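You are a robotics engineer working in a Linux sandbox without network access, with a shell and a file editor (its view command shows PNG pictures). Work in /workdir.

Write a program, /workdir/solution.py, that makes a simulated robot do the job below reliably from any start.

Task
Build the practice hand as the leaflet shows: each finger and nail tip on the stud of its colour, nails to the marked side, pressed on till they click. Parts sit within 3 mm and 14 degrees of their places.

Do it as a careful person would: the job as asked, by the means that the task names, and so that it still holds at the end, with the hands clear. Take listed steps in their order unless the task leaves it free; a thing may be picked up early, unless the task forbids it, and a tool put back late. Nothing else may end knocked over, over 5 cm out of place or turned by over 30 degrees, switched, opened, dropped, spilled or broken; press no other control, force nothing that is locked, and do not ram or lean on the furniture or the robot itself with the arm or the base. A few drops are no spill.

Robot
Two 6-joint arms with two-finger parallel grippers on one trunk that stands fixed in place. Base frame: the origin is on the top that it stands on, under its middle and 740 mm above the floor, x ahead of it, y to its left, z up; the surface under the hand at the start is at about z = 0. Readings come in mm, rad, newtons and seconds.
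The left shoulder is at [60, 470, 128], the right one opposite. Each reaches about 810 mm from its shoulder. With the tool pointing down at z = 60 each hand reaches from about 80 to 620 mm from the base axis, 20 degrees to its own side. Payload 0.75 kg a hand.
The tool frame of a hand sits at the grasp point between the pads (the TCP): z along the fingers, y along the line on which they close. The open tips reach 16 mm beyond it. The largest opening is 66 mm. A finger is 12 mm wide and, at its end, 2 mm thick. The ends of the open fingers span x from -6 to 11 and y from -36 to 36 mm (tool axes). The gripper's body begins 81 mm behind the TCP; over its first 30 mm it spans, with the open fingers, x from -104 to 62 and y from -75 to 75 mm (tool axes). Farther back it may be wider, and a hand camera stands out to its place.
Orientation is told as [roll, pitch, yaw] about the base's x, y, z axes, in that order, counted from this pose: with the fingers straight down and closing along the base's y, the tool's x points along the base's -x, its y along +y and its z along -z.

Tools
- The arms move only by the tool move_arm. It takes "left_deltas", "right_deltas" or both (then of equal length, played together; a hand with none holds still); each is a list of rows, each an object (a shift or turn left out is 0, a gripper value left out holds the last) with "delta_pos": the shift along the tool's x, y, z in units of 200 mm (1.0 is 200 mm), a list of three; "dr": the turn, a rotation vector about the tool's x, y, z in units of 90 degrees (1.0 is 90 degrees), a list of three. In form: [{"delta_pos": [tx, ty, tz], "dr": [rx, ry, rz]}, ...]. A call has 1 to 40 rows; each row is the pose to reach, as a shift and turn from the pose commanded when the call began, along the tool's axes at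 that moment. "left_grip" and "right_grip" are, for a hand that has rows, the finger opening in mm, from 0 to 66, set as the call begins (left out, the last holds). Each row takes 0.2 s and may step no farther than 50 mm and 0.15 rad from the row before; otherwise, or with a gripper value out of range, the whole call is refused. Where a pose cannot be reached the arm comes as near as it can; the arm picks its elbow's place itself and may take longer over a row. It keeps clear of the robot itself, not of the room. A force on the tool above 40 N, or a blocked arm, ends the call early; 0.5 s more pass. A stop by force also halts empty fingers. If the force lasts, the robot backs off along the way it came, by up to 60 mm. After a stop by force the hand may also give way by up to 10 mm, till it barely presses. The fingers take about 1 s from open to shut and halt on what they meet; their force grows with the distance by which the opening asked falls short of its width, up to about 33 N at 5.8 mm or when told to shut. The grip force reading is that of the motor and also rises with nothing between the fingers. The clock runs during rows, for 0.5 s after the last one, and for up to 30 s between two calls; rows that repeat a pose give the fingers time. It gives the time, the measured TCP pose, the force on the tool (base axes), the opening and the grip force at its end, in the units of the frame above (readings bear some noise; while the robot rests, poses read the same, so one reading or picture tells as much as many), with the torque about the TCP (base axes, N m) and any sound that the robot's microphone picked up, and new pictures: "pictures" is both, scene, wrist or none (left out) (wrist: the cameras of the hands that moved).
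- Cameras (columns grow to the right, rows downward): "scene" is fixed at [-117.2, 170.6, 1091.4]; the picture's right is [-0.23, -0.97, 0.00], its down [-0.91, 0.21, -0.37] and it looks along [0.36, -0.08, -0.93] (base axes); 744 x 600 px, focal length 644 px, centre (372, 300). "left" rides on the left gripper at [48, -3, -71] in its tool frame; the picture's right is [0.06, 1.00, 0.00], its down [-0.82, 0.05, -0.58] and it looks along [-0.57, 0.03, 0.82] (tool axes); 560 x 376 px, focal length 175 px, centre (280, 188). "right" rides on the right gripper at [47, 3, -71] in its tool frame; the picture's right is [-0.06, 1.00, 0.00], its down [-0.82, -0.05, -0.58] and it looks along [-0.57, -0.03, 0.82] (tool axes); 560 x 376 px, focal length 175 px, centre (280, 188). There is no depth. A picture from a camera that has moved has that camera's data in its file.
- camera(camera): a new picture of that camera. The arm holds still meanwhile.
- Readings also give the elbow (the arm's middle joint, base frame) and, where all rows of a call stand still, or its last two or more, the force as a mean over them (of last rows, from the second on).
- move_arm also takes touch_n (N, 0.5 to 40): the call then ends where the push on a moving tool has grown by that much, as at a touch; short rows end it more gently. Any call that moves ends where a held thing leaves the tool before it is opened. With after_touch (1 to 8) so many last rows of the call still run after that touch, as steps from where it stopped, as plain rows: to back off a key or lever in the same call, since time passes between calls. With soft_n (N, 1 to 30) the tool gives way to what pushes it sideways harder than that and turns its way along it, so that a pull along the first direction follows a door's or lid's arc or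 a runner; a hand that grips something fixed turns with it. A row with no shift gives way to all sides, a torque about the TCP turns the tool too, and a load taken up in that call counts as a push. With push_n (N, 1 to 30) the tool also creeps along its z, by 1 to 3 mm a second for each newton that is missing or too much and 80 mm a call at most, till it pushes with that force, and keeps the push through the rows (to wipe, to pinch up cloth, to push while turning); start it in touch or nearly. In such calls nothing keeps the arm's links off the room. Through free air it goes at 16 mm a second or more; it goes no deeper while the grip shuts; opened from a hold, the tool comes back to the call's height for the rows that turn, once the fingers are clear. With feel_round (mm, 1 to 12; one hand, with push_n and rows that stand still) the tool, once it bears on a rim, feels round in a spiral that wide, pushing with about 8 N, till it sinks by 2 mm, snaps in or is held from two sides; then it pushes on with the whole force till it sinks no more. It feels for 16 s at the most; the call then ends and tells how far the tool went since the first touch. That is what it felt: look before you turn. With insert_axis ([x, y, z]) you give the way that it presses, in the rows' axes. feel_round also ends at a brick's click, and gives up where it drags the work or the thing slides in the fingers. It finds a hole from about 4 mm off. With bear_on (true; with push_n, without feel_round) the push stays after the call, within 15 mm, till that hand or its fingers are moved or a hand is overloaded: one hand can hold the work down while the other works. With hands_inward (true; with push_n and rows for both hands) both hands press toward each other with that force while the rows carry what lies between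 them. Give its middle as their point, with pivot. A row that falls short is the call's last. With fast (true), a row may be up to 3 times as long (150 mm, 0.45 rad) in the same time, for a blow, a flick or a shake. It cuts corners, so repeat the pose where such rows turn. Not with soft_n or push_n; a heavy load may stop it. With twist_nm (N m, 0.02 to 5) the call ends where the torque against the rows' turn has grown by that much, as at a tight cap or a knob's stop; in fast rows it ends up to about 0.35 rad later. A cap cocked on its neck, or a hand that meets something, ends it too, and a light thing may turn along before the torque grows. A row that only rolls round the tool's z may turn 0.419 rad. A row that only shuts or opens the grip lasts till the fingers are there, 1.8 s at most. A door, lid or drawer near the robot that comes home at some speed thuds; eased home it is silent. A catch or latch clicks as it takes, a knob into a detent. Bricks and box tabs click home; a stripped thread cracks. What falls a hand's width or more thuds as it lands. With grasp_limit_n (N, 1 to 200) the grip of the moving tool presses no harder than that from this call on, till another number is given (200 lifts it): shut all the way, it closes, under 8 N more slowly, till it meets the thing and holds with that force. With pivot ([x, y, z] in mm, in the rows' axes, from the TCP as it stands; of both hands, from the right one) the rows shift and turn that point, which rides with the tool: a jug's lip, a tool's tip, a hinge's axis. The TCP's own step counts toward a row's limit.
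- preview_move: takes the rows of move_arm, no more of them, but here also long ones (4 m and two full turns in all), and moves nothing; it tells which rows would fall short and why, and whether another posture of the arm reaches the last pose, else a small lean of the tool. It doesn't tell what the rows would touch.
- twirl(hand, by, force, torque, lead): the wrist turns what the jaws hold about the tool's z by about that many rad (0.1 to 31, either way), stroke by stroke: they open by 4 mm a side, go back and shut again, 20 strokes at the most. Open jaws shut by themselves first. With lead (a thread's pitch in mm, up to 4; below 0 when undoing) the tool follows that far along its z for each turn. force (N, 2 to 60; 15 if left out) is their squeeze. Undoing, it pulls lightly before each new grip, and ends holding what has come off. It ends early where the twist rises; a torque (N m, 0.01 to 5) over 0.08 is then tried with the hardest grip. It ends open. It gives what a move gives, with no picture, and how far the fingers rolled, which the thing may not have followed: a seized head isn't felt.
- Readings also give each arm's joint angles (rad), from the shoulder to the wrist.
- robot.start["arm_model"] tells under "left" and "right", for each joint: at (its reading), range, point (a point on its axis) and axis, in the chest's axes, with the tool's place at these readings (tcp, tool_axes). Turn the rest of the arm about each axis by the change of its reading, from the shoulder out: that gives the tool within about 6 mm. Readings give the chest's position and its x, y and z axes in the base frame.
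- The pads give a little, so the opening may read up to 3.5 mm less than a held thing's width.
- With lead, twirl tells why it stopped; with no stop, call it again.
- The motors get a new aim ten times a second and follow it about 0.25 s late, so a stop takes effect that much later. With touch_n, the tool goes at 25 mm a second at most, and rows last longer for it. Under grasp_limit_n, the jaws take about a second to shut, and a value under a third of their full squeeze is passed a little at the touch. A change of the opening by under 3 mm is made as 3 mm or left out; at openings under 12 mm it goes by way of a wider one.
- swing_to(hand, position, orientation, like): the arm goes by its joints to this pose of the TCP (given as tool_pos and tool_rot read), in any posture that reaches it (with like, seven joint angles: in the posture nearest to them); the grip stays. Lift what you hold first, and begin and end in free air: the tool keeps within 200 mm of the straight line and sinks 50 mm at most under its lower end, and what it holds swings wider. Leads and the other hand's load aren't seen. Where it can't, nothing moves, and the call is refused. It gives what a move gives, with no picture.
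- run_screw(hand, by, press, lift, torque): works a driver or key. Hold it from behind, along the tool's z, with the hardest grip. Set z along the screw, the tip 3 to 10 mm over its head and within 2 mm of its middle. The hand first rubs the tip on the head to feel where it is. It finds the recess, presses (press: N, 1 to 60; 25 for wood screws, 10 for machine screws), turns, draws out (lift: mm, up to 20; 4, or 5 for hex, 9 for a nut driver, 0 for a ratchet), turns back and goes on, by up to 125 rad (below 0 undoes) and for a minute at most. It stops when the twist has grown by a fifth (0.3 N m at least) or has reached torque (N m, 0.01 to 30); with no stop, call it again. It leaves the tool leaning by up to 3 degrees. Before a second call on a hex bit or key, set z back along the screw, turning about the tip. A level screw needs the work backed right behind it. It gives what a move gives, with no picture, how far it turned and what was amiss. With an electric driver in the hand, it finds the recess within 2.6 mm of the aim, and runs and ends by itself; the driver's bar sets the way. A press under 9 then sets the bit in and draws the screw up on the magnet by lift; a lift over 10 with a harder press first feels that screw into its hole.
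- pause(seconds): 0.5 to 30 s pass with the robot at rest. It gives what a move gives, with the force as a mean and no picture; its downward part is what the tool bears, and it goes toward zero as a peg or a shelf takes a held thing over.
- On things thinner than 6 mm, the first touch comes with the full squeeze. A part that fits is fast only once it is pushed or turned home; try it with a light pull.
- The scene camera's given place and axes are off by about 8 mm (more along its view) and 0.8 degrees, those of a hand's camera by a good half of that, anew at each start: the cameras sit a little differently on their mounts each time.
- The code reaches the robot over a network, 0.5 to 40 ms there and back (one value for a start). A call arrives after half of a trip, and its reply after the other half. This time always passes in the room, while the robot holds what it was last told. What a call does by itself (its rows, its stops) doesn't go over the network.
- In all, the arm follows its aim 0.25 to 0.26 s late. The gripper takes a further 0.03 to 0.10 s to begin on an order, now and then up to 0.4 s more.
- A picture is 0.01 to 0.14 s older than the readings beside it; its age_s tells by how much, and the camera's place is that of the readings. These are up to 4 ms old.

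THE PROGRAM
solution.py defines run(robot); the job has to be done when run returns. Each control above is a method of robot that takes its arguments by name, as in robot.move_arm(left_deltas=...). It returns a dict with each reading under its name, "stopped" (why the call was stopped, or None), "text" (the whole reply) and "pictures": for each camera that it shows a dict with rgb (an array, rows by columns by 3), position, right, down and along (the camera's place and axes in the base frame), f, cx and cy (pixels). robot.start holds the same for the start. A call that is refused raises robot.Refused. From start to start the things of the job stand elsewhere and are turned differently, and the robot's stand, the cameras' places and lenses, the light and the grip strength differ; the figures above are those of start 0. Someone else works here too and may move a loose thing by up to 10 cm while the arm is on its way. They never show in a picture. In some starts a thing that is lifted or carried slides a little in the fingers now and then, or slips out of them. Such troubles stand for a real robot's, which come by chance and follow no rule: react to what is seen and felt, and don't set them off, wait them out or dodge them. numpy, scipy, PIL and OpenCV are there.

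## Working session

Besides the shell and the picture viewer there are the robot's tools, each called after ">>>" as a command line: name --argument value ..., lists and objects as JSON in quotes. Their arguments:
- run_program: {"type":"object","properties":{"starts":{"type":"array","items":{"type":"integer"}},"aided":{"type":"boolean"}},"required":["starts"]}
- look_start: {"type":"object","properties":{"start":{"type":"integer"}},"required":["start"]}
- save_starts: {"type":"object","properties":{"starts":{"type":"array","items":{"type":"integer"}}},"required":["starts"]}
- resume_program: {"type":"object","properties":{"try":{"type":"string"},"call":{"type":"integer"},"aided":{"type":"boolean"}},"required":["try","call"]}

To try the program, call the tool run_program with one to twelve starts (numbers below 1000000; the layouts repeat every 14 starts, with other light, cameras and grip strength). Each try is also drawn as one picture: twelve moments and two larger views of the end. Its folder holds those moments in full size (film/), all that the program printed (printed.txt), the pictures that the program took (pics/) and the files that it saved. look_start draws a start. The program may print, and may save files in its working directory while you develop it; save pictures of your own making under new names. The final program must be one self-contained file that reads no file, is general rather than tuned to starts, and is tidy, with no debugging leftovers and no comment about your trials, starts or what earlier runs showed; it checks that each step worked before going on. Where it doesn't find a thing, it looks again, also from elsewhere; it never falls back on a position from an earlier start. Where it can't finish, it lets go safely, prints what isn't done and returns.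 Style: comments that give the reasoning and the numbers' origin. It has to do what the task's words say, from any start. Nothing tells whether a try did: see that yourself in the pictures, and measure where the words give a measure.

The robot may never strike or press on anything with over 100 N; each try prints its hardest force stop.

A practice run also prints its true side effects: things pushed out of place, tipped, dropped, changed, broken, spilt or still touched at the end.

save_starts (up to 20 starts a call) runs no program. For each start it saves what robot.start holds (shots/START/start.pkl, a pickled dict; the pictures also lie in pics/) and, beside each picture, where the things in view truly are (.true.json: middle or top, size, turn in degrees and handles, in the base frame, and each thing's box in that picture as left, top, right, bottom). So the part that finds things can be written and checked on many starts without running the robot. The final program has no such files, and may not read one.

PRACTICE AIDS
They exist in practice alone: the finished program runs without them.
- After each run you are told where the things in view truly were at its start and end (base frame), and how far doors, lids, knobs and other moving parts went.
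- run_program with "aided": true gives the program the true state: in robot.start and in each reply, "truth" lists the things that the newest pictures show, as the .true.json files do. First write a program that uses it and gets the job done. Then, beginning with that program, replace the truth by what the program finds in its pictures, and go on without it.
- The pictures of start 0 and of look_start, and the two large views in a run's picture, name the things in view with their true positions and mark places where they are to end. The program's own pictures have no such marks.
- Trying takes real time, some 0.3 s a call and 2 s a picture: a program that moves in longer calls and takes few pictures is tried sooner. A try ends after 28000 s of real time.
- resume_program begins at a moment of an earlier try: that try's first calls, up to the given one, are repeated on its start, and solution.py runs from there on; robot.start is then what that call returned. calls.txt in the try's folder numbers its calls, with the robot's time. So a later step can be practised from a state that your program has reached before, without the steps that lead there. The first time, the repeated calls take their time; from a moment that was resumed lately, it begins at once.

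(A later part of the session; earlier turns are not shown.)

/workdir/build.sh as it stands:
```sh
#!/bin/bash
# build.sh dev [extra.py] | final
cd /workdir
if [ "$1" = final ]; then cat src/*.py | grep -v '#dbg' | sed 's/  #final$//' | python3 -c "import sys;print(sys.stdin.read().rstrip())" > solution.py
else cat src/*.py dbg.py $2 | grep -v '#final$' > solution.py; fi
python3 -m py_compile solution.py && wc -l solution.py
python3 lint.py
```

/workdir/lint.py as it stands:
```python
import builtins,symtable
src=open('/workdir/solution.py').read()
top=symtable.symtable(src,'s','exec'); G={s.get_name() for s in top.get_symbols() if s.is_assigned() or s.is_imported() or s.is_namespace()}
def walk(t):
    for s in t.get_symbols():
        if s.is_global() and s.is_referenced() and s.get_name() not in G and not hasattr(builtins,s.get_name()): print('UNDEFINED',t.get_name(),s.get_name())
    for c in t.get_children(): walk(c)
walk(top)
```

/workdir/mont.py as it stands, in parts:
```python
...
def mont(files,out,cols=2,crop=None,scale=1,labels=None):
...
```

```bash
cd /workdir && cat t_sum.py dev.py sh.sh mont.py | head -150; cat src/c_shapes.py | head -240
```

```text
# t_sum.py RUNPREFIX : setbacks, sounds, high forces, stand moves
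from dev import *
import re
for d in sorted(glob.glob('runs/%s_*'%sys.argv[1])):
    R=Run(d[5:]); print('==',d[5:])
    for l in open(d+'/dbg.txt'):
        if ('!!' in l and 'END' not in l and 'All ten' not in l) or ('>>' in l and 'heard: snap\n' not in l) or 'regrip' in l: print('  ',re.sub(' +',' ',l.strip())[:140])
    hi=[(i+1,o['tag'],int(np.linalg.norm(o[o['hand']+'_force']))) for i,o in enumerate(R.L) if np.linalg.norm(o[o['hand']+'_force'])>(27 if o['tag'].startswith('mount') else 17)]
    if hi: print('   force',hi[:8])
    prev=None; mv=[]
    for i,o in enumerate(R.L):
        S=[t for t in o.get('truth') or [] if tkey(t)=='S']
        if S:
            c=np.r_[S[0]['centre'][:2],S[0]['yaw']]
            if prev is not None and abs(c-prev).max()>1.5 and abs(c-prev).max()<300: mv.append((i+1,o['tag'],(c-prev).astype(int).tolist()))
            prev=c
    if mv: print('   stand',mv[:8])
import glob,pickle,time,json,sys
exec(compile(''.join(open(f).read() for f in sorted(glob.glob('/workdir/src/*.py'))),'SRC','exec'))
from mont import mont
np.set_printoptions(precision=2,suppress=True,linewidth=200)
def load_survey(path):
    L=[o for o in pickle.load(open(path,'rb')) if 'scene' not in o['pictures']]
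    cal={}
    for h in SIDE:
        M=[inverse(read_tool(o,h))@read_camera(o['pictures'][h]) for o in L if h in o['pictures']]
        cal[h]=Calibration(h,pose(np.mean([m[:3,3] for m in M],0),Rotation.from_matrix([m[:3,:3] for m in M]).mean().as_matrix()))
    return L,cal,[View(cal[list(o['pictures'])[0]],o) for o in L]
def cached(s):
    c,B=pickle.load(open(f'/workdir/cache_cal{s}.pkl','rb')); cal={}
    for h,(m,x,t) in c.items(): cal[h]=Calibration(h,m); cal[h].set(x); cal[h].table_chroma=t
    return cal,B
def views_of(path,cal):
    V=[]
    for o in pickle.load(open(path,'rb')):
        h=list(o['pictures'])[0]
        if h in SIDE: V.append(View(cal[h],o)); V[-1].truth=o.get('truth',[]); V[-1].tag=o.get('tag')
    return V
def crop(im,u,v,r,s,gain=1.0):
    M=np.array([[s,0,s*(r-u+.5)-.5],[0,s,s*(r-v+.5)-.5]],float)
    return np.clip(cv2.warpAffine(im,M,(int(2*r*s),int(2*r*s)),flags=cv2.INTER_CUBIC)*float(gain),0,255).astype(np.uint8)
def overlay(m,T,views,size=150):
    out=[]
    for w,v in zip(m.windows,views):
        im=np.clip(sample(v.rgb,w.pixels)*300,0,255).astype(np.uint8); d=w.draw(m.shape,T)
        S=2; im=cv2.resize(im,None,fx=S,fy=S,interpolation=cv2.INTER_CUBIC); d=cv2.resize(d,None,fx=S,fy=S)
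        for c,col in((1,(255,255,255)),(0,(0,255,255))):
            cv2.drawContours(im,cv2.findContours((d[...,c]>.5).astype(np.uint8),cv2.RETR_LIST,cv2.CHAIN_APPROX_NONE)[0],-1,col,1)
        se=cv2.resize((np.dstack([w.seen[...,0],w.seen[...,1]*.6,(1-w.known[...,1]).clip(0,1)])*255).astype(np.uint8),None,fx=S,fy=S)
        out.append(cv2.resize(np.vstack([im,se]),(size,2*size),interpolation=cv2.INTER_AREA))
    return out
def load_run(path):
    L,c,B=pickle.load(open(path+'/log.pkl','rb')); cal={}
    for h,(m,x,t) in c.items(): cal[h]=Calibration(h,m); cal[h].set(x); cal[h].table_chroma=t
    V=[]
    for i,o in enumerate(L):
        if o['hand'] in o.get('pictures',{}):
            v=View(cal[o['hand']],o); v.truth=o.get('truth',[]); v.tag=o['tag']; v.n=i+1; V.append(v)
    return L,cal,B,V
from mklay import key as tkey
def pkey(p): return ('N' if p.is_nail else 'F')+p.colour[0]
class Run:
    """A logged try; calls are numbered as in dbg.txt."""
    def __init__(s,name):
        s.d=f'/workdir/runs/{name}'; s.name=name; s.L,c,s.B=pickle.load(open(s.d+'/slim.pkl','rb')); s.SN,s.base=pickle.load(open(s.d+'/snap.pkl','rb')); s.cal={}
        for h,(m,x,t) in c.items(): s.cal[h]=Calibration(h,m); s.cal[h].set(x); s.cal[h].table_chroma=t
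        s.W=list(s.SN.values())[0]['G']['W'] if s.SN else np.eye(4)
        s.pics=[i+1+s.base for i,o in enumerate(s.L) if o['hand'] in o.get('pictures',{})]
    def o(s,n): return s.L[n-1-s.base]
    def file(s,n):
        h=s.o(n)['hand']; fs=sorted((f for f in glob.glob(s.d+'/pics/*.png') if not f.split('/')[-1].startswith('000')),key=lambda f:int(f.split('/')[-1].split('_')[0]))
        f=fs[s.pics.index(n)]; assert h in f; return f
    def view(s,n):
        o=s.o(n); h=o['hand']; p=dict(o['pictures'][h],rgb=cv2.imread(s.file(n))[...,::-1].copy())
        v=View(s.cal[h],dict(o,pictures={h:p})); v.n=n; v.truth={tkey(t):t for t in o.get('truth') or []}; v.held=o['held']; v.tag=o['tag']; return v
    def scene(s,n):
        st=s.SN[max(k for k in s.SN if k<=n)]; sc=Scene(); sc.boards,sc.stand,sc.leaflet,P=st['scene']; sc.first_boards=st['first']
        for p,(T,m) in zip(sc.parts,P): p.pose,p.mounted=T,m
        return sc,sc.parts[st['part']]
    def stand(s,v): t=v.truth['S']; return s.W@flat_pose(*t['centre'][:2],t['yaw']*DEG)@pose(7*X)
    def arm(s,n,hand=None):
        o=s.o(n); a=Arm.__new__(Arm); a.hand=hand or o['hand']; a.reply=o; a.calibration=s.cal[a.hand]; a.aim=o['aim']; a.aim_known=True; a.bias=np.zeros(6); a.chance=np.random.default_rng(0); a.held=None; a.load=np.zeros((0,4)); return a
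RUNS19=['019_start%d'%s for s in (14,16,19,20,22,23,25)]
#!/bin/bash
# sh.sh RUN FROM TO [width]: lines of dbg.txt
awk -v a=$2 -v b=$3 '{n=substr($1,2)+0; if(n>=a&&n<=b) print}' runs/$1/dbg.txt | sed 's/  */ /g; s/\[ /[/g' | cut -c1-${4:-150} | head -${5:-60}
import sys
from PIL import Image, ImageDraw
def mont(files,out,cols=2,crop=None,scale=1,labels=None):
    ims=[]
    for i,f in enumerate(files):
        im=Image.open(f).convert('RGB') if isinstance(f,str) else Image.fromarray(f)
        if crop: im=im.crop(crop)
        if scale!=1: im=im.resize((int(im.width*scale),int(im.height*scale)),Image.BICUBIC)
        ImageDraw.Draw(im).text((3,3),labels[i] if labels else (f.split('/')[-1] if isinstance(f,str) else str(i)),fill=(255,255,0))
        ims.append(im)
    w=max(i.width for i in ims);h=max(i.height for i in ims)
    rows=(len(ims)+cols-1)//cols
    W=Image.new('RGB',(w*cols,h*rows))
    for i,im in enumerate(ims): W.paste(im,((i%cols)*w,(i//cols)*h))
    W.save(out)
# --------------------------------------------------------------------------------------
# What the things look like, and fitting their shapes to pictures
# --------------------------------------------------------------------------------------

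# Seen from NEUTRAL, each colour's chroma lies in a fan: its direction and half its width
# in degrees, and how far out it begins (wood is yellowish, the table greenish).
NEUTRAL = np.array([0.17, 0.0], np.float32)
COLOURS = {"red": (-3, 25, 0.24), "yellow": (270, 16, 0.38), "green": (215, 28, 0.2),
           "blue": (105, 26, 0.18), "purple": (57, 21, 0.18)}
PAINT, SKIN = (255, 255), (0, 255)  # the two layers of a drawing: coloured, and there at all


def ramp(value, low, high):
    return np.clip((value - low) / (high - low), 0, 1)


def mask(view, name):
    """How surely each pixel shows the named colour, or skin."""
    if name not in view.masks:
        if name == "skin":
            red, blue = np.moveaxis(view.chroma, -1, 0)
            sure = ramp(red, 0.08, 0.18) * ramp(blue + 0.2 * red, -0.11, -0.05)
        else:
            hue, fan, onset = COLOURS[name]
            along, across = np.moveaxis((view.chroma - NEUTRAL) @ turn(hue * DEG * UP)[:2, :2], -1, 0)
            sure = ramp(along, onset, onset + 0.3) * ramp(np.tan(fan * DEG) * along - abs(across), -0.06, 0)
        view.masks[name] = (255 * sure * ramp(view.brightness, 18, 32)).astype(np.uint8)
    return view.masks[name]


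# A gripper finger's cross-sections: tool z, from x, to x, and its inner and outer face
# counted from half the opening. Measured by showing one hand to the other's camera.
JAW = np.array([[16.2, -1.6, 8.6, 0, 2], [0, -7, 14, 1, 10.5], [-30, -26, 22, 3, 26.5],
                [-42, -30, 29, 4, 30], [-52, -22, 21, 4.5, 30], [-71, -21, 20, 5, 30]])


def clear_of_hand(view):
    """A mask of where the picture shows the world, not the hand's own fingers."""
    if "clear" not in view.masks:
        view.masks["clear"] = np.full(view.size[::-1], 255, np.uint8)
        for side in (1, -1):
            hide(view, place(view.tool, [[x, side * (view.opening / 2 + y), z]
                                         for z, *rest in JAW[:5] for x in rest[:2] for y in rest[2:]]))
    return view.masks["clear"]


def hide(view, corners):
    """Leaves out of a view a thing with these corners, and what lies behind it."""
    ahead = corners[(corners - view.eye) @ view.camera[:3, 2] > 5]
    if len(ahead):
        hull = cv2.convexHull(view.project(ahead).astype(np.int32))
        cv2.fillConvexPoly(clear_of_hand(view), hull, 0)
        cv2.polylines(clear_of_hand(view), [hull], True, 0, 4)


class Shape:
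    """Convex pieces, each (corners, layer values, anchor); the nearest anchor is drawn last."""

    def __init__(self, pieces, colours):
        self.pieces, self.colours = pieces, set(colours)
        self.corners = np.concatenate([corners for corners, _, _ in pieces])
        self.ends = np.cumsum([0] + [len(corners) for corners, _, _ in pieces])
        self.anchors = np.array([anchor for _, _, anchor in pieces], float)
        self.middle = (self.corners.min(0) + self.corners.max(0)) / 2
        self.reach = np.linalg.norm(self.corners - self.middle, axis=1).max()

    def moved(self, matrix):
        return Shape([(place(matrix, corners), values, place(matrix, anchor))
                      for corners, values, anchor in self.pieces], self.colours)

    def __add__(self, other):
        return Shape(self.pieces + other.pieces, self.colours | other.colours)


def turned(profile, values, flat=np.inf):
    """A piece turned about z from (radius, height) pairs, cut off beyond y = flat."""
    angles = np.arange(20) * np.pi / 10
    corners = np.concatenate([np.c_[radius * np.cos(angles), np.minimum(radius * np.sin(angles), flat),
                                    np.full(20, height)] for radius, height in profile])
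    return corners, values, corners[:, 2].mean() * UP


# All sizes were fitted to close pictures. Each thing's z runs up its axis from its foot,
# and its -y is the nail side. Finger and nail tip: (radius, length), in the leaflet's order.
FINGERS = {"red": (10, 40), "yellow": (8.5, 54), "green": (9, 63), "blue": (8.5, 58), "purple": (7.5, 44)}
NAILS = {"red": (9, 42), "yellow": (8, 38), "green": (8.5, 40), "blue": (8, 37), "purple": (7, 35)}
COLLARS = {"red": (-64.9, 0, 70), "yellow": (-34.5, 0, 104), "green": (-11.5, 0, 104),
           "blue": (11.5, 0, 104), "purple": (34.5, 0, 104)}
STUD_HEIGHT, BAND_HEIGHT, KNUCKLE = 10.0, 11.0, 0.565  # the knuckle as a share of the body


def stud(foot):
    """The D-shaped stud; its flat faces away from the nail side."""
    corners, values, anchor = turned([(3.4, foot), (3.4, foot + 8.5)], PAINT, 1.5)
    return np.concatenate([corners, turned([(2.4, foot + STUD_HEIGHT)], PAINT, 0.5)[0]]), values, anchor


def finger_shape(colour):
    radius, length = FINGERS[colour]
    top = length - STUD_HEIGHT
    body = [(radius - 0.6, BAND_HEIGHT), (radius - 0.4, KNUCKLE * top), (radius - 1.2, top)]
    return Shape([turned([(radius - 0.6, 0), body[0]], PAINT), turned(body, SKIN), stud(top)], [colour])


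def nail_shape(colour):
    """A domed tip, and a pointed shell on its nail side, drawn as four strips."""
    radius, length = NAILS[colour]
    rise = 1.1 * radius
    dome = [((radius - 1) * np.cos(a), length - 12.5 - rise + rise * np.sin(a)) for a in (0, 0.5, 0.9, 1.3)]
    pieces = [turned([(radius - 1, 0)] + dome, SKIN)]
    heights = np.r_[5.4, 11.4 + (length - 11.4) * np.array([0, 0.45, 0.78, 1])]
    widths, flare = np.array([31, 51, 49, 37, 5]) * DEG, 0.67 * (heights / length) ** 2
    for low in (-1, -0.5, 0, 0.5):
        corners = np.concatenate([
            np.c_[out * np.sin(share * widths), -out * np.cos(share * widths) - flare, heights]
            for share in (low, low + 0.5) for out in (radius - 0.45, radius + 0.25)])
        pieces.append((corners, PAINT, corners.mean(0) * [1, 1, 0] + pieces[0][2]))
    return Shape(pieces, [colour])


def stand_shape():
    """The palm's top with its five coloured collars and studs."""
    rim = [(-47, 0), (-42, 7), (-42, -7), (0, 12), (0, -12), (42, 7), (42, -7), (47, 0)]
    shape = Shape([(np.array([(x, y, z) for x, y in rim for z in (85.0, 103)]), SKIN, 80 * UP)], [])
    for colour, collar in COLLARS.items():
        disc = turned([(FINGERS[colour][0] - 0.7, z) for z in (-0.3, 0)], PAINT)
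        shape += Shape([disc, stud(0)], [colour]).moved(pose(collar))
    return shape


class Window:
    """The part of a picture round a point, as a camera aimed straight at it would see it."""

    def __init__(self, view, middle, reach, colours, skin_weight, cover):
        self.eye, self.distance = view.eye, np.linalg.norm(middle - view.eye)
        self.scale = min(1.5, 1.4 * view.focal / self.distance)  # pixels per mm at that point
        along = unit(middle - view.eye)
        right = unit(np.cross(view.camera[:3, 1], along))
        self.axes = np.stack([right, np.cross(along, right), along], 1)
        self.half = int(reach * self.scale)
        grid = (np.mgrid[:2 * self.half, :2 * self.half][::-1].transpose(1, 2, 0) - self.half) / self.scale
        self.pixels = view.project(middle + grid @ self.axes[:, :2].T)
        self.uncovered = 1.0
        if cover is not None:
            # A thing that lies lower than the boards' tops is hidden where those are seen.
            beyond = cover(view.on_plane(self.pixels, BOARD_TOP))
            self.uncovered = ramp(beyond, -0.5, 0.5).astype(np.float32)[..., None]
        paint = np.max([sample(mask(view, colour), self.pixels) for colour in colours], 0)
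        skin = sample(mask(view, "skin"), self.pixels)
        # From afar, a small thing's colours are paled by those round it.
        paling = np.float32(ramp(self.distance, 120, 300))
        paint, skin = np.minimum(paint * (1 + 2 * paling), 1), np.minimum(skin * (1 + 0.5 * paling), 1)
        # Where paint meets skin the blend is neither; the closing fills that seam.
        whole = cv2.morphologyEx(np.minimum(paint + skin, 1), cv2.MORPH_CLOSE, self.square(3))
        self.seen = np.dstack([paint, whole])
        inside = (abs(self.pixels - view.size / 2) < view.size / 2 - 1).all(-1)
        # Paper, the palm and glossy wood pass for skin too: patches wider than any part.
        wide = cv2.morphologyEx(cv2.blur(skin, self.square(3).shape), cv2.MORPH_OPEN, self.square(23))
        self.known = (np.dstack([np.ones_like(wide), 1 - ramp(wide, 0.1, 0.6)])
                      * (sample(clear_of_hand(view), self.pixels) * inside)[..., None])
        # Far pictures tell less: their pixels are coarser and the arm's errors count more.
        self.trust = min(100 / self.distance, 1.3)
        self.weights = np.float32([1, skin_weight]) * np.float32(self.trust / self.scale)
        self.view = view  #dbg

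    def square(self, side):
        return np.ones([2 * int(side * self.scale / 2) + 1] * 2, np.uint8)

    def draw(self, shape, matrix):
        local = (place(matrix, shape.corners) - self.eye) @ self.axes
        flat = local[:, :2] / np.maximum(local[:, 2:], 5) * self.distance * self.scale + self.half
        flat = (flat * 16).astype(np.int32)
        image = np.zeros((2 * self.half, 2 * self.half, 3), np.uint8)
        for i in np.argsort(-np.linalg.norm(place(matrix, shape.anchors) - self.eye, axis=1)):
            hull = cv2.convexHull(flat[shape.ends[i]:shape.ends[i + 1]])
            cv2.fillConvexPoly(image, hull, shape.pieces[i][1], cv2.LINE_AA, 4)
        return image[..., :2] * np.float32(1 / 255) * self.uncovered

    def weighted(self, layers, blur):
        """Blurred by so many mm, thinned out to match and weighted, as a vector."""
        sigma = max(blur * self.scale, 0.8)
        step = max(int(sigma), 1)
        small = cv2.resize(layers * self.known, None, fx=1 / step, fy=1 / step, interpolation=cv2.INTER_AREA)
        return (cv2.GaussianBlur(small, (0, 0), sigma / step) * (self.weights * step)).ravel()


class Match:
    """Compares a shape with the pictures round its rough pose, or just round a focus:
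    (point, radius)."""

    def __init__(self, views, shape, near, slack=12, skin_weight=0.6, cover=None, focus=None):
        middle, reach = focus or (place(near, shape.middle), shape.reach + slack)
        self.shape, self.cache = shape, {}
        self.windows = [Window(view, middle, reach, shape.colours, skin_weight, cover) for view in views]

    def seen(self, blur):
        if blur not in self.cache:
            self.cache[blur] = np.concatenate([w.weighted(w.seen, blur) for w in self.windows])
        return self.cache[blur]

    def drawn(self, matrix, blur):
        return np.concatenate([w.weighted(w.draw(self.shape, matrix), blur) for w in self.windows])

    def rate(self, matrix, blur=1.0):
        """The area (mm^2 a picture) that the shape explains at that pose, and a score:
        1 where the pictures bear out all of the shape, 0 where they bear out half."""
        drawn = self.drawn(matrix, blur)
        gain = 2 * drawn @ self.seen(blur) - drawn @ drawn
        return gain / sum(w.trust ** 2 for w in self.windows), gain / (drawn @ drawn + 10)

    def refine(self, matrix, frame, spread, blurs=(3, 3, 1.5, 1.5, 0.7, 0.7, 0.7)):
        """Gauss-Newton. The pose may shift along and turn about the frame's axes; spread
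        tells how far each of the six is likely to be off (0 holds it)."""
        spread = np.array(spread, float)
        free, offsets = np.flatnonzero(spread), np.zeros(6)
        inner = inverse(frame) @ matrix
        # The slopes are taken over steps that move the shape's corners by about half a mm.
        squares = (place(inner, self.shape.corners) ** 2).mean(0)
        half_mm = 0.5 / np.r_[1, 1, 1, np.sqrt(squares.sum() - squares)]

        def posed(numbers):
            return frame @ pose(numbers[:3], turn(numbers[3:])) @ inner

        for blur in blurs:
            steps = np.diag(half_mm) * max(blur, 1)
            drawn = self.drawn(posed(offsets), blur)
            slopes = np.array([(self.drawn(posed(offsets + steps[i]), blur) - drawn) / steps[i, i]
                               for i in free])
            prior = 1.8 / spread[free] ** 2
            offsets[free] += np.linalg.solve(slopes @ slopes.T + np.diag(prior),
                                             slopes @ (self.seen(blur) - drawn) - prior * offsets[free])
        return posed(offsets)
```

```bash
cd /workdir && python3 -c "
from mont import mont
d='runs/029_start63/pics/'
mont([d+'%03d_left.png'%n for n in (283,287,291,303,311,314,317,322,331,333,363,365)],'v/a63.png',cols=3)
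mont([d+'%03d_left.png'%n for n in (110,112,115,124,127,129,144,147,151,160,168,172)],'v/b63.png',cols=3)
"; sed -n '300,372p' runs/029_start63/calls.txt | awk '{printf "%s:%s ", $1,$2} END{print ""}'; grep -n swing runs/029_start63/calls.txt | head
```

```text
300:553.3 301:554.0 302:554.7 303:555.4 304:556.1 305:556.8 306:557.5 307:559.1 308:561.0 309:562.9 310:564.8 311:566.3 312:567.8 313:569.3 314:570.9 315:572.4 316:573.9 317:574.8 318:576.3 319:580.1 320:580.8 321:586.1 322:586.8 323:591.8 324:592.5 325:593.2 326:599.5 327:603.9 328:604.8 329:605.5 330:606.2 331:607.5 332:609.3 333:610.3 334:612.1 335:612.8 336:615.1 337:615.8 338:618.3 339:619.0 340:622.1 341:622.8 342:625.5 343:626.2 344:630.9 345:631.9 346:632.6 347:635.2 348:637.6 349:638.3 350:639.0 351:639.8 352:640.9 353:642.6 354:643.5 355:648.6 356:649.5 357:650.2 358:651.3 359:652.4 360:653.3 361:657.1 362:657.8 363:662.6 364:665.3 365:666.0 366:668.5 367:673.1 368:674.6 369:675.4 370:676.3 371:677.4 372:678.1 
1:1 0.8 s swing_to
20:20 37.7 s swing_to
96:96 202.9 s swing_to
```

View /workdir/v/a63.png

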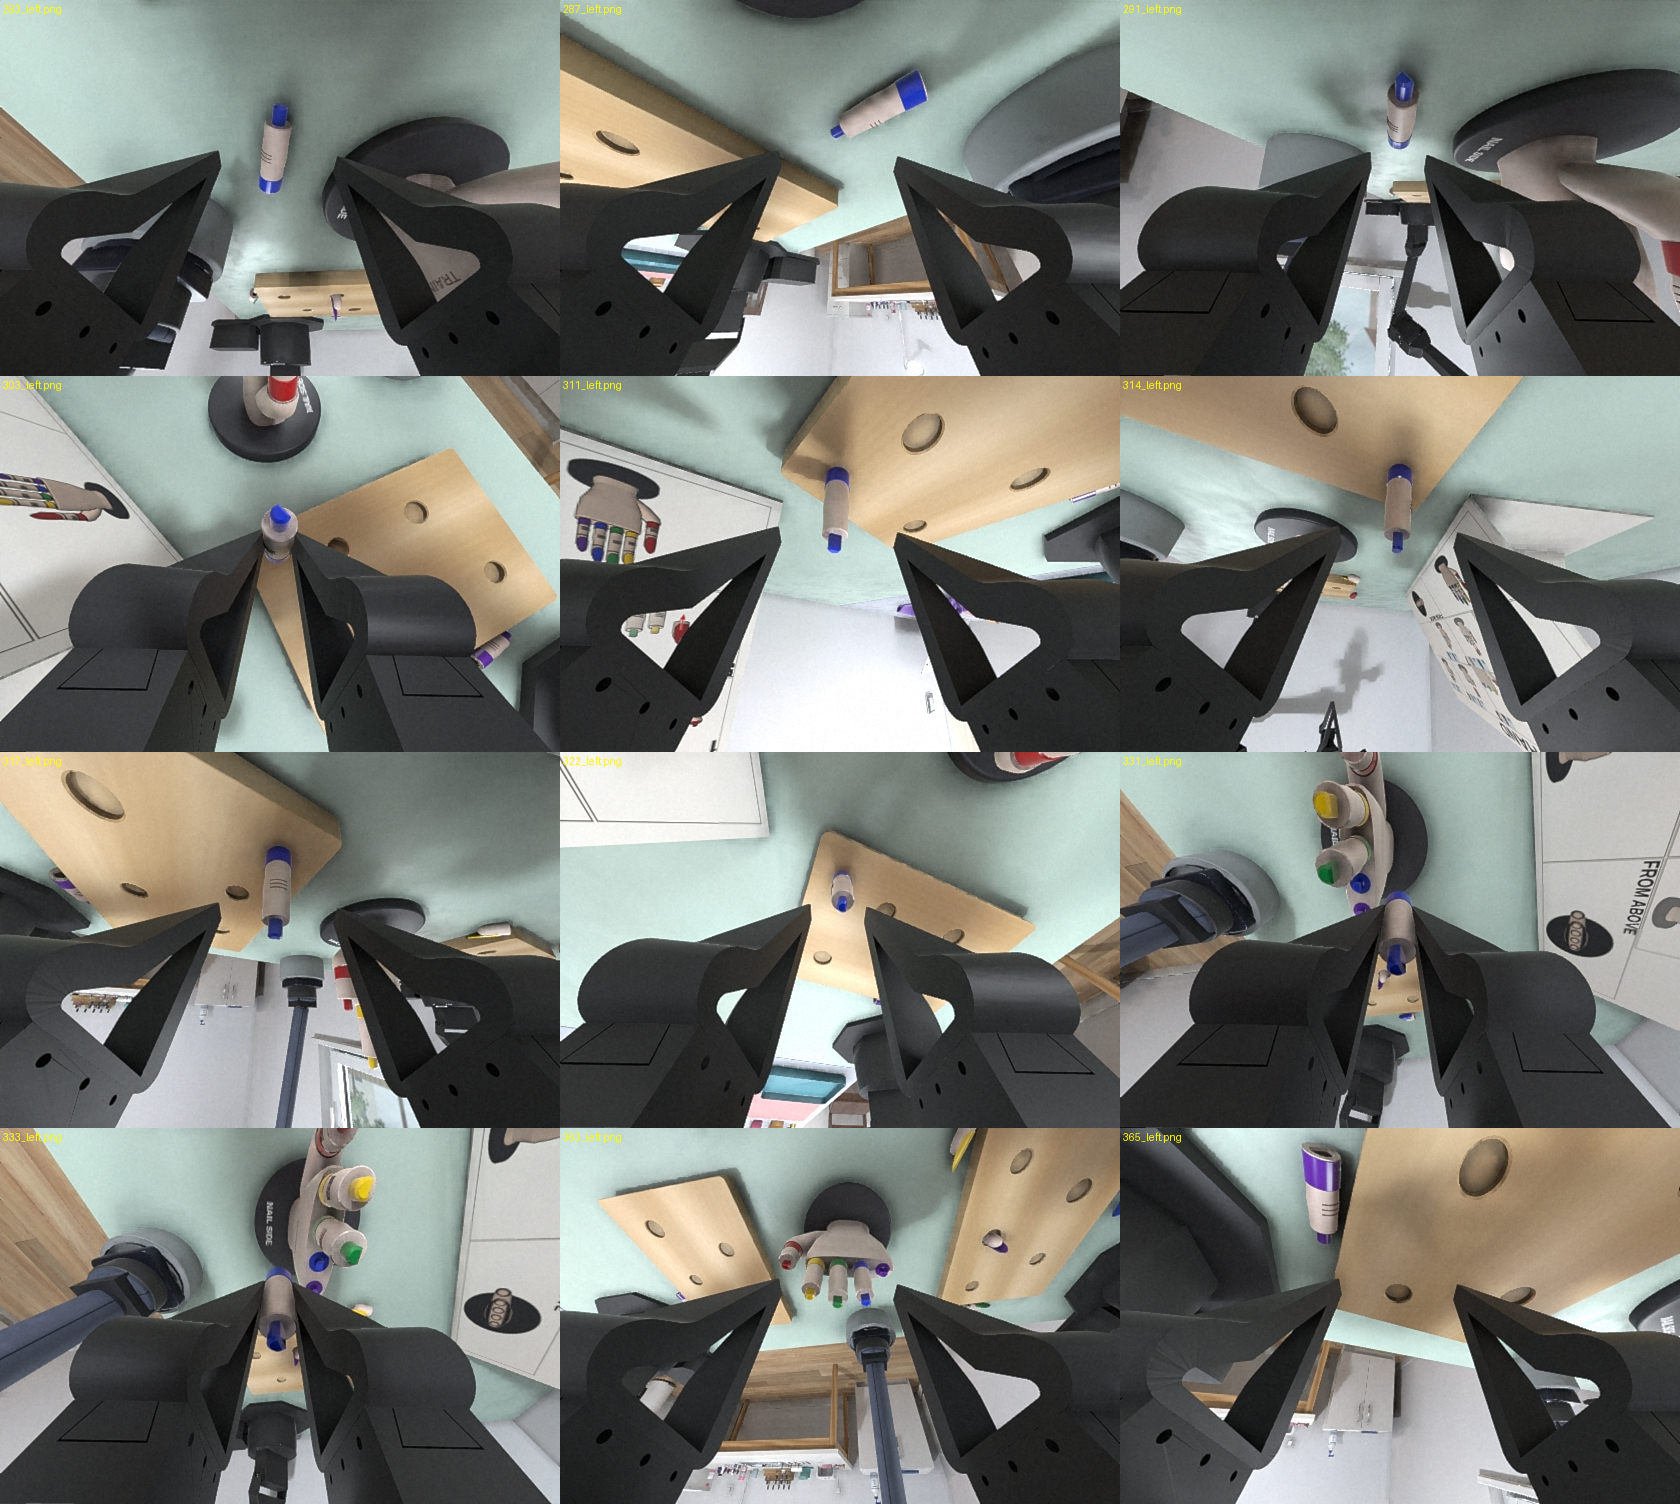

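```bash
cd /workdir && ./build.sh dev && grep -h MOUNTED runs/02[2-6]_start*/dbg.txt | awk '{for(i=1;i<=NF;i++) if($i=="yaw") print $3, $(i+1)}' | awk '{a=$2<0?-$2:$2; if(a>=7) print}' | head -30; grep -H MOUNTED runs/02[2-6]_start*/dbg.txt | grep -E "yaw -?([7-9]|1[0-9]) " | cut -c1-120 | head -20
```

```text
2339 solution.py
Fr 13
Np -9
Fy -11
runs/022_start31/dbg.txt:#132 MOUNTED Fr TRUE [ 0.2 -0.3  0. ] tilt 0 yaw 13 real t=369
runs/022_start34/dbg.txt:#859 MOUNTED Np TRUE [-0.4 -0.9  0.5] tilt 2 yaw -9 real t=1624
runs/023_start52/dbg.txt:#203 MOUNTED Fy TRUE [0.6 0.5 0. ] tilt 0 yaw -11 real t=425
```

>>> run_program --starts '[63,64,58,68,69,70]' --aided true

```text
start 63: the program ran to its end; ended at 1298 s after 719 calls; force stops 1, the hardest at 46 N; side effects: none; picture: runs/030_start63/film.png
truly, at the start (base frame, mm): practice hand stand middle [199.0, 26.0, 57.0], turned -103.0 degrees; practice thumb middle [112.0, 202.0, 35.0], turned -94.0 degrees; nail tip middle [303.0, -284.0, 8.0], turned -5.0 degrees; yellow banded finger middle [264.0, 325.0, 8.0], turned 89.0 degrees; nail tip middle [268.0, -112.0, 7.0], turned 79.0 degrees; green banded finger middle [242.0, 273.0, 47.0], turned -114.0 degrees; nail tip middle [27.0, -211.0, 8.0], turned 158.0 degrees; blue banded finger middle [24.0, 196.0, 8.0], turned -19.0 degrees; nail tip middle [181.0, -340.0, 8.0], turned -81.0 degrees; purple banded finger middle [128.0, 336.0, 7.0], turned 95.0 degrees; nail tip middle [162.0, -177.0, 33.0], turned -65.0 degrees; towel middle [420.0, 779.0, 20.0], its own corners [[342.0, 677.0, 22.0], [396.0, 792.0, 2.0], [340.0, 905.0, 8.0], [535.0, 748.0, 3.0]], 36% lying open; practice hand parts board middle [159.0, 238.0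, 10.0], turned -94.0 degrees; practice hand parts board middle [165.0, -217.0, 10.0], turned -90.0 degrees
truly, at the end (base frame, mm): practice hand stand middle [199.0, 26.0, 57.0], turned -103.0 degrees; practice thumb middle [212.0, 82.0, 90.0], turned -103.0 degrees; nail tip middle [211.0, 82.0, 121.0], turned -102.0 degrees; yellow banded finger middle [205.0, 52.0, 131.0], turned -103.0 degrees; nail tip middle [205.0, 52.0, 167.0], turned -100.0 degrees; green banded finger middle [200.0, 30.0, 136.0], turned -105.0 degrees; nail tip middle [199.0, 30.0, 177.0], turned -102.0 degrees; blue banded finger middle [195.0, 7.0, 133.0], turned -104.0 degrees; nail tip middle [194.0, 7.0, 171.0], turned -102.0 degrees; purple banded finger middle [189.0, -15.0, 126.0], turned -102.0 degrees; nail tip middle [189.0, -16.0, 156.0], turned -103.0 degrees; practice hand parts board middle [176.0, 228.0, 10.0], turned -94.0 degrees; practice hand parts board middle [167.0, -211.0, 10.0], turned -91.0 degrees
END calls 719 real 1224 cpu 160 mounted 10 failures 1

start 64: the program ran to its end; ended at 2076 s after 1068 calls; force stops 0; side effects: none; picture: runs/030_start64/film.png
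truly, at the start (base frame, mm): practice hand stand middle [148.0, 6.0, 57.0], turned -100.0 degrees; practice thumb middle [20.0, 213.0, 35.0], turned -90.0 degrees; nail tip middle [105.0, -257.0, 36.0], turned -120.0 degrees; yellow banded finger middle [105.0, 213.0, 42.0], turned -55.0 degrees; nail tip middle [199.0, -183.0, 7.0], turned 12.0 degrees; green banded finger middle [126.0, 349.0, 9.0], turned -99.0 degrees; nail tip middle [111.0, -311.0, 9.0], turned 93.0 degrees; blue banded finger middle [55.0, 352.0, 8.0], turned 94.0 degrees; nail tip middle [137.0, -78.0, 7.0], turned 94.0 degrees; purple banded finger middle [210.0, 196.0, 7.0], turned -14.0 degrees; nail tip middle [118.0, -113.0, 6.0], turned 78.0 degrees; towel middle [320.0, 779.0, 20.0], its own corners [[242.0, 677.0, 22.0], [296.0, 792.0, 2.0], [240.0, 905.0, 8.0], [435.0, 748.0, 3.0]], 36% lying open; practice hand leaflet middle [381.0, 72.0, 133.0], turned -102.0 degrees
truly, at the end (base frame, mm): practice hand stand middle [149.0, 7.0, 57.0], turned -98.0 degrees; practice thumb middle [157.0, 64.0, 90.0], turned -100.0 degrees; nail tip middle [157.0, 64.0, 122.0], turned -97.0 degrees; yellow banded finger middle [153.0, 34.0, 131.0], turned -103.0 degrees; nail tip middle [152.0, 34.0, 167.0], turned -107.0 degrees; green banded finger middle [149.0, 11.0, 136.0], turned -96.0 degrees; nail tip middle [149.0, 11.0, 177.0], turned -96.0 degrees; blue banded finger middle [146.0, -11.0, 133.0], turned -96.0 degrees; nail tip middle [146.0, -12.0, 171.0], turned -97.0 degrees; purple banded finger middle [143.0, -34.0, 126.0], turned -99.0 degrees; nail tip middle [143.0, -35.0, 156.0], turned -97.0 degrees; practice hand leaflet middle [381.0, 72.0, 133.0], turned -102.0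 degrees; practice hand parts board middle [65.0, 236.0, 10.0], turned -90.0 degrees; practice hand parts board middle [57.0, -229.0, 10.0], turned -97.0 degrees
END calls 1068 real 1827 cpu 299 mounted 10 failures 4

start 58: the program ran to its end; ended at 1519 s after 815 calls; force stops 0; side effects: none; picture: runs/030_start58/film.png
truly, at the start (base frame, mm): practice hand stand middle [147.0, -27.0, 57.0], turned -82.0 degrees; practice thumb middle [63.0, 184.0, 35.0], turned -96.0 degrees; nail tip middle [5.0, -204.0, 8.0], turned 11.0 degrees; yellow banded finger middle [51.0, 112.0, 8.0], turned -87.0 degrees; nail tip middle [54.0, -220.0, 34.0], turned -93.0 degrees; green banded finger middle [195.0, 251.0, 47.0], turned -116.0 degrees; nail tip middle [119.0, -170.0, 8.0], turned 101.0 degrees; blue banded finger middle [-14.0, 283.0, 8.0], turned -18.0 degrees; nail tip middle [227.0, -170.0, 7.0], turned 95.0 degrees; purple banded finger middle [262.0, 301.0, 7.0], turned 33.0 degrees; nail tip middle [-20.0, -296.0, 6.0], turned 157.0 degrees; practice hand parts board middle [132.0, -264.0, 10.0], turned -93.0 degrees; towel middle [370.0, 729.0, 20.0], its own corners [[292.0, 627.0, 22.0], [346.0, 742.0, 2.0], [290.0, 855.0, 8.0], [485.0, 698.0, 3.0]], 36% lying open; practice hand leaflet middle [419.0, -72.0, 133.0], turned -93.0 degrees; practice hand parts board middle [112.0, 219.0, 10.0], turned -96.0 degrees; tray middle [120.0, 717.0, 11.0], turned -90.0 degrees
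truly, at the end (base frame, mm): practice hand stand middle [147.0, -27.0, 57.0], turned -82.0 degrees; practice thumb middle [139.0, 30.0, 90.0], turned -83.0 degrees; nail tip middle [138.0, 30.0, 121.0], turned -84.0 degrees; yellow banded finger middle [143.0, 0.0, 131.0], turned -80.0 degrees; nail tip middle [143.0, 0.0, 167.0], turned -85.0 degrees; green banded finger middle [146.0, -23.0, 136.0], turned -83.0 degrees; nail tip middle [146.0, -23.0, 177.0], turned -82.0 degrees; blue banded finger middle [149.0, -45.0, 133.0], turned -86.0 degrees; nail tip middle [149.0, -45.0, 171.0], turned -83.0 degrees; purple banded finger middle [153.0, -68.0, 126.0], turned -80.0 degrees; nail tip middle [152.0, -69.0, 156.0], turned -81.0 degrees; practice hand parts board middle [136.0, -278.0, 10.0], turned -99.0 degrees; practice hand parts board middle [128.0, 210.0, 10.0], turned -96.0 degrees; practice hand leaflet middle [419.0, -72.0, 133.0], turned -93.0 degrees
END calls 815 real 1423 cpu 180 mounted 10 failures 1

start 68: the program ran to its end; ended at 1211 s after 641 calls; force stops 0; side effects: none; picture: runs/030_start68/film.png
truly, at the start (base frame, mm): practice hand stand middle [209.0, 11.0, 57.0], turned -178.0 degrees; practice thumb middle [120.0, 213.0, 35.0], turned -90.0 degrees; nail tip middle [206.0, -245.0, 36.0], turned -99.0 degrees; nail tip middle [65.0, -214.0, 34.0], turned -69.0 degrees; blue banded finger middle [147.0, 150.0, 8.0], turned -92.0 degrees; nail tip middle [214.0, -156.0, 34.0], turned -144.0 degrees; purple banded finger middle [205.0, 213.0, 37.0], turned 86.0 degrees; nail tip middle [60.0, -154.0, 6.0], turned 117.0 degrees; practice hand parts board middle [154.0, -223.0, 10.0], turned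 -69.0 degrees; towel middle [420.0, 779.0, 20.0], its own corners [[342.0, 677.0, 22.0], [396.0, 792.0, 2.0], [340.0, 905.0, 8.0], [535.0, 748.0, 3.0]], 36% lying open; practice hand leaflet middle [490.0, 115.0, 133.0], turned -82.0 degrees; practice hand parts board middle [165.0, 253.0, 10.0], turned -90.0 degrees
truly, at the end (base frame, mm): practice hand stand middle [209.0, 11.0, 57.0], turned -177.0 degrees; practice thumb middle [267.0, 14.0, 90.0], turned -178.0 degrees; nail tip middle [267.0, 14.0, 121.0], turned -177.0 degrees; yellow banded finger middle [237.0, 12.0, 131.0], turned -175.0 degrees; nail tip middle [237.0, 13.0, 167.0], turned -179.0 degrees; green banded finger middle [214.0, 11.0, 136.0], turned -177.0 degrees; nail tip middle [214.0, 12.0, 177.0], turned 180.0 degrees; blue banded finger middle [191.0, 10.0, 133.0], turned -179.0 degrees; nail tip middle [190.0, 11.0, 171.0], turned -176.0 degrees; purple banded finger middle [168.0, 9.0, 126.0], turned -178.0 degrees; nail tip middle [168.0, 9.0, 156.0], turned -179.0 degrees; practice hand parts board middle [164.0, 254.0, 10.0], turned -90.0 degrees; practice hand parts board middle [160.0, -233.0, 10.0], turned -62.0 degrees; practice hand leaflet middle [490.0, 115.0, 133.0], turned -82.0 degrees
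END calls 641 real 1145 cpu 148 mounted 10 failures 2

start 69: the program ran to its end; ended at 1327 s after 711 calls; force stops 0; side effects: none; picture: runs/030_start69/film.png
truly, at the start (base frame, mm): practice hand stand middle [253.0, -2.0, 57.0], turned -134.0 degrees; practice thumb middle [294.0, 332.0, 10.0], turned -136.0 degrees; nail tip middle [231.0, -91.0, 9.0], turned -76.0 degrees; yellow banded finger middle [199.0, 202.0, 42.0], turned -57.0 degrees; nail tip middle [35.0, -208.0, 7.0], turned 177.0 degrees; green banded finger middle [242.0, 281.0, 47.0], turned -112.0 degrees; nail tip middle [251.0, -384.0, 7.0], turned -77.0 degrees; blue banded finger middle [82.0, 286.0, 44.0], turned -22.0 degrees; nail tip middle [305.0, -204.0, 19.0], turned 61.0 degrees; purple banded finger middle [232.0, 335.0, 8.0], turned -91.0 degrees; nail tip middle [105.0, -312.0, 6.0], turned 124.0 degrees; practice hand parts board middle [167.0, -219.0, 10.0], turned -93.0 degrees; towel middle [420.0, 779.0, 20.0], its own corners [[343.0, 677.0, 22.0], [397.0, 792.0, 2.0], [340.0, 905.0, 8.0], [535.0, 748.0, 3.0]], 36% lying open; practice hand parts board middle [161.0, 243.0, 10.0], turned -92.0 degrees
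truly, at the end (base frame, mm): practice hand stand middle [253.0, -2.0, 57.0], turned -134.0 degrees; practice thumb middle [293.0, 40.0, 90.0], turned -135.0 degrees; nail tip middle [292.0, 41.0, 121.0], turned -132.0 degrees; yellow banded finger middle [272.0, 18.0, 131.0], turned -139.0 degrees; nail tip middle [271.0, 18.0, 167.0], turned -135.0 degrees; green banded finger middle [256.0, 2.0, 136.0], turned -136.0 degrees; nail tip middle [255.0, 2.0, 177.0], turned -136.0 degrees; blue banded finger middle [240.0, -15.0, 133.0], turned -135.0 degrees; nail tip middle [240.0, -15.0, 171.0], turned -137.0 degrees; purple banded finger middle [224.0, -32.0, 126.0], turned -132.0 degrees; nail tip middle [224.0, -31.0, 156.0], turned -131.0 degrees; practice hand parts board middle [161.0, 228.0, 10.0], turned -93.0 degrees; practice hand parts board middle [171.0, -205.0, 10.0], turned -92.0 degrees; practice hand leaflet middle [474.0, 17.0, 133.0], turned -94.0 degrees
END calls 711 real 1259 cpu 151 mounted 10 failures 0

start 70: the program ran to its end; ended at 1156 s after 628 calls; force stops 0; side effects: none; picture: runs/030_start70/film.png
truly, at the start (base frame, mm): practice hand stand middle [256.0, 11.0, 57.0], turned 96.0 degrees; practice thumb middle [120.0, 213.0, 35.0], turned -90.0 degrees; nail tip middle [332.0, -281.0, 8.0], turned -178.0 degrees; yellow banded finger middle [205.0, 213.0, 42.0], turned -55.0 degrees; nail tip middle [189.0, -315.0, 7.0], turned -89.0 degrees; green banded finger middle [165.0, 293.0, 47.0], turned 127.0 degrees; nail tip middle [169.0, -174.0, 35.0], turned -32.0 degrees; blue banded finger middle [177.0, 349.0, 8.0], turned 95.0 degrees; nail tip middle [0.0, -118.0, 8.0], turned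 -64.0 degrees; purple banded finger middle [273.0, 136.0, 7.0], turned 68.0 degrees; nail tip middle [32.0, -254.0, 6.0], turned -166.0 degrees; practice hand parts board middle [168.0, -213.0, 10.0], turned -92.0 degrees; towel middle [420.0, 779.0, 20.0], its own corners [[342.0, 677.0, 22.0], [396.0, 792.0, 2.0], [340.0, 905.0, 8.0], [535.0, 748.0, 3.0]], 36% lying open; practice hand leaflet middle [471.0, -75.0, 133.0], turned -95.0 degrees; practice hand parts board middle [165.0, 253.0, 10.0], turned -90.0 degrees
truly, at the end (base frame, mm): practice hand stand middle [256.0, 12.0, 57.0], turned 97.0 degrees; practice thumb middle [263.0, -46.0, 90.0], turned 96.0 degrees; nail tip middle [263.0, -46.0, 121.0], turned 95.0 degrees; yellow banded finger middle [259.0, -15.0, 131.0], turned 95.0 degrees; nail tip middle [259.0, -15.0, 167.0], turned 99.0 degrees; green banded finger middle [256.0, 8.0, 136.0], turned 98.0 degrees; nail tip middle [256.0, 8.0, 177.0], turned 94.0 degrees; blue banded finger middle [253.0, 30.0, 133.0], turned 97.0 degrees; nail tip middle [254.0, 30.0, 171.0], turned 100.0 degrees; purple banded finger middle [251.0, 53.0, 126.0], turned 96.0 degrees; nail tip middle [250.0, 53.0, 156.0], turned 97.0 degrees; practice hand parts board middle [165.0, 253.0, 10.0], turned -90.0 degrees; practice hand parts board middle [179.0, -206.0, 10.0], turned -90.0 degrees; practice hand leaflet middle [471.0, -75.0, 133.0], turned -95.0 degrees
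END calls 628 real 1085 cpu 137 mounted 10 failures 0
```

```bash
cd /workdir && export OMP_NUM_THREADS=1 OPENBLAS_NUM_THREADS=1; python3 t_sum.py 030 | head -90; echo; ./sh.sh 022_start31 100 133 170 45
```

```text
== 030_start58
   #729 !! The purple nail tip: there is no place to set it down.
   #730 !! While setting the purple nail tip down: there is no place to set it down.
   #731 !! While setting the purple nail tip down: there is no place to set it down.
== 030_start63
   #96 >> left stopped in row 3 : the force on the tool passed its limit at 46 N (the readings are from after the stop)
   #96 !! The yellow finger: the left arm stopped in row 3 (left hand): the force on the tool passed its limit at 46 N (the readings are from a
== 030_start64
   #258 >> left heard: thud | stopped in row 9 : the held thing left the tool
   #258 !! The blue finger: the left arm stopped in row 9 (left hand): the held thing left the tool; the commanded pose is now the measured one
   #356 !! The purple finger: it is not where it was.
   #362 !! The purple finger: it is not where it was.
   #674 !! The yellow nail tip: the jaws shut to 0 mm, not on it.
   #775 regrip w=15.2 [ 1.5 -0.1 -2.1] [ 0. -0.6 -0.4] F [-0.1 -1. 3.7] t=1497 TRUE [0.1 1.2 5. ] tilt 3 yaw -6
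   #782 regrip w=14.8 [-0.2 -0.5 -0.1] [-0.2 0.2 -0.3] F [ 0.1 -0.2 0.4] t=1506 TRUE [0.2 0.2 5. ] tilt 0 yaw -9
   force [(777, 'mount Ny', 27)]
   stand [(110, 'mount Fy', [1, 1, 2])]
== 030_start68
   #207 !! The blue finger: it is not where it was.
   #214 !! The blue finger: it is not where it was.
== 030_start69
   force [(269, 'set Fp', 21)]
== 030_start70

#100 creases -16 0.85 12
#100 creased Fr 0.67 [378. 341. 20.] tilt 0 ERR [1.8 1.2 0.1] tilt 0 yaw -1
#100 plan left lean -0 pinch [0. 0. 13.] open+14 roll 0
#104 hover 0.66 [-0.8 0.4 0. ]
#104 hover Fr 0.67 [377. 342. 20.] tilt 0 ERR [1. 1.6 0.1] tilt 0 yaw -1
#106 down [-0.6 -0.4 -0.1] [-0.4, 0.4, 2.2]
#106 at grasp [-0.6 -0.4 -0.1] [-0.4, 0.4, 2.2]
#107 width 18.3 14.5 21
#108 == mount Fr
#111 held 0.80 w 18.3 foot [-1.1 0.2 0. ] turn [-0. -1.1 0. ] [-0.5 2.8 -0.2] tilt 1 yaw -1
#113 held 0.73 w 18.3 foot [-1.2 0.2 0.2] turn [-0. -1.4 0. ] [-0.6 2.5 -0.2] tilt 1 yaw -0
#113 stand 0.96 moved [0.2 -0. 0. ] 0.0 [250.9 39.7 0. ] -115.4 ERR [-0.2 -0.3 0. ] 0.4
#113 seat [-0.2 0.1 0. ]
#113 aim [0. 0. 0.]
#116 above [-0.5 0.4 12.8] [-0.1 0.1 -0. ] F [-2.1 4.3 -0.8] t=253 TRUE [-0.2 0.6 15. ] tilt 3 yaw 0
#117 touch [-0.3 0.5 6.6] [0.2 -0.2 0. ] F [0. -0.2 3.3] t=254 TRUE [-0.2 0.6 9. ] tilt 3 yaw 0
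#117 wiggle 0
#118 step [-0.3 -1.1 1.9] [-0.2 0. 0.1] F [0.1 -0.6 0.8] t=256 TRUE [-0.7 -0.8 4. ] tilt 3 yaw 0
#120 held 0.70 w 18.3 foot [-0.9 0.1 0.4] turn [0.2 4.9 0.1] [-0.4 3.1 -2.5] tilt 2 yaw -1
#128 regrip w=5.1 [-0.2 -0.2 -0.5] [-0. 0.1 0.3] F [1.4 -2.6 1. ] t=265 TRUE [0.2 -0.3 1. ] tilt 1 yaw 13
#129 >> left heard: snap
#129 pushed 16 [-0.2 -1.2 -2.5] [-0.3 -0. 0.3] F [1.5 -3.6 16.8] t=267 TRUE [0.2 -0.3 0. ] tilt 1 yaw 13
#132 MOUNTED Fr TRUE [0.2 -0.3 0. ] tilt 0 yaw 13 real t=369
```

```bash
cd /workdir && ./sh.sh 023_start52 165 204 170 50
```

```text
#167 creases 120 0.92 5
#167 creased Fy 0.88 [269. 214. 47.] tilt 0 ERR [0.9 -0.3 -0.1] tilt 0 yaw 1
#167 plan left lean 6 pinch [0. 0. 13.] open+14 roll 0
#170 hover 0.79 [-0.8 1.3 0. ]
#170 hover Fy 0.88 [269. 215. 47.] tilt 0 ERR [0.1 1. -0.1] tilt 0 yaw 1
#172 down [0. -0.1 0.7] [0.8, 1.2, 1.2]
#172 at grasp [0. -0.1 0.7] [0.8, 1.2, 1.2]
#173 width 15.5 11.5 18.0
#174 == mount Fy
#176 held 0.74 w 15.5 foot [-1.3 0.1 1.1] turn [-0. -0.9 -0. ] [0.2 1.9 -0.7] tilt -0 yaw 1
#178 held 0.70 w 15.5 foot [-1.6 0.1 1.5] turn [-0. -1.1 -0. ] [0.9 2.3 -0.5] tilt 1 yaw 1
#178 stand 0.94 moved [0.5 -1.2 0. ] 0.0 [164.4 23.2 0. ] 138.9 ERR [1.2 -1.4 0. ] -0.7
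#178 seat [-0.3 -0.1 0. ]
#178 aim [0. 0.8 0. ]
#185 above [-0.7 0.7 14.6] [0.4 0.1 0.1] F [2.1 -4.2 1.5] t=329 TRUE [-0.8 0.6 14. ] tilt 1 yaw 0
#186 touch [-0.4 0.4 9.3] [0.3 0.1 0.5] F [1.3 -1. 10.3] t=330 TRUE [-0.8 0.6 9. ] tilt 1 yaw 0
#186 wiggle 0
#187 step [1.3 0.1 4.8] [0. -0.3 0.5] F [1.2 -1.6 2.3] t=331 TRUE [0.6 0.5 4. ] tilt 1 yaw 0
#187 wiggle 0
#188 step [1.2 0. 2. ] [0. -0.4 0.4] F [0.7 -0.8 4.4] t=333 TRUE [0.6 0.5 1. ] tilt 1 yaw 0
#190 held 0.76 w 15.5 foot [-1.3 0.1 2.6] turn [0.1 0.9 0.5] [1.6 1.7 -1.3] tilt 0 yaw 0
#196 regrip w=14.5 [0. 0.3 -2.1] [-0. 0. -0.] F [0.7 -4.4 2.7] t=341 TRUE [0.6 0.5 2. ] tilt 1 yaw -13
#197 pushed 16 [2.4 0.2 -3.5] [-0.2 -0.5 -0.1] F [-0.2 0.3 16. ] t=342 TRUE [2. 0.4 1. ] tilt 3 yaw -15
#198 pushed 22 [3. 0.2 -3.8] [-0.3 -0.6 -0.2] F [0.4 -3.8 23.5] t=344 TRUE [2. 0.4 1. ] tilt 4 yaw -15
#199 >> left heard: snap
#199 turned [2.3 0.2 -4.8] [0.1 -0.3 6.1] F [0.3 -3.1 7.2] t=345 TRUE [2. 0.4 0. ] tilt 2 yaw -11
#200 pushed 22 [2.5 0.4 -5. ] [0. -0.3 6. ] F [2.2 -7.5 25.4] t=347 TRUE [2. 0.4 0. ] tilt 2 yaw -11
#203 MOUNTED Fy TRUE [0.6 0.5 0. ] tilt 0 yaw -11 real t=425
```

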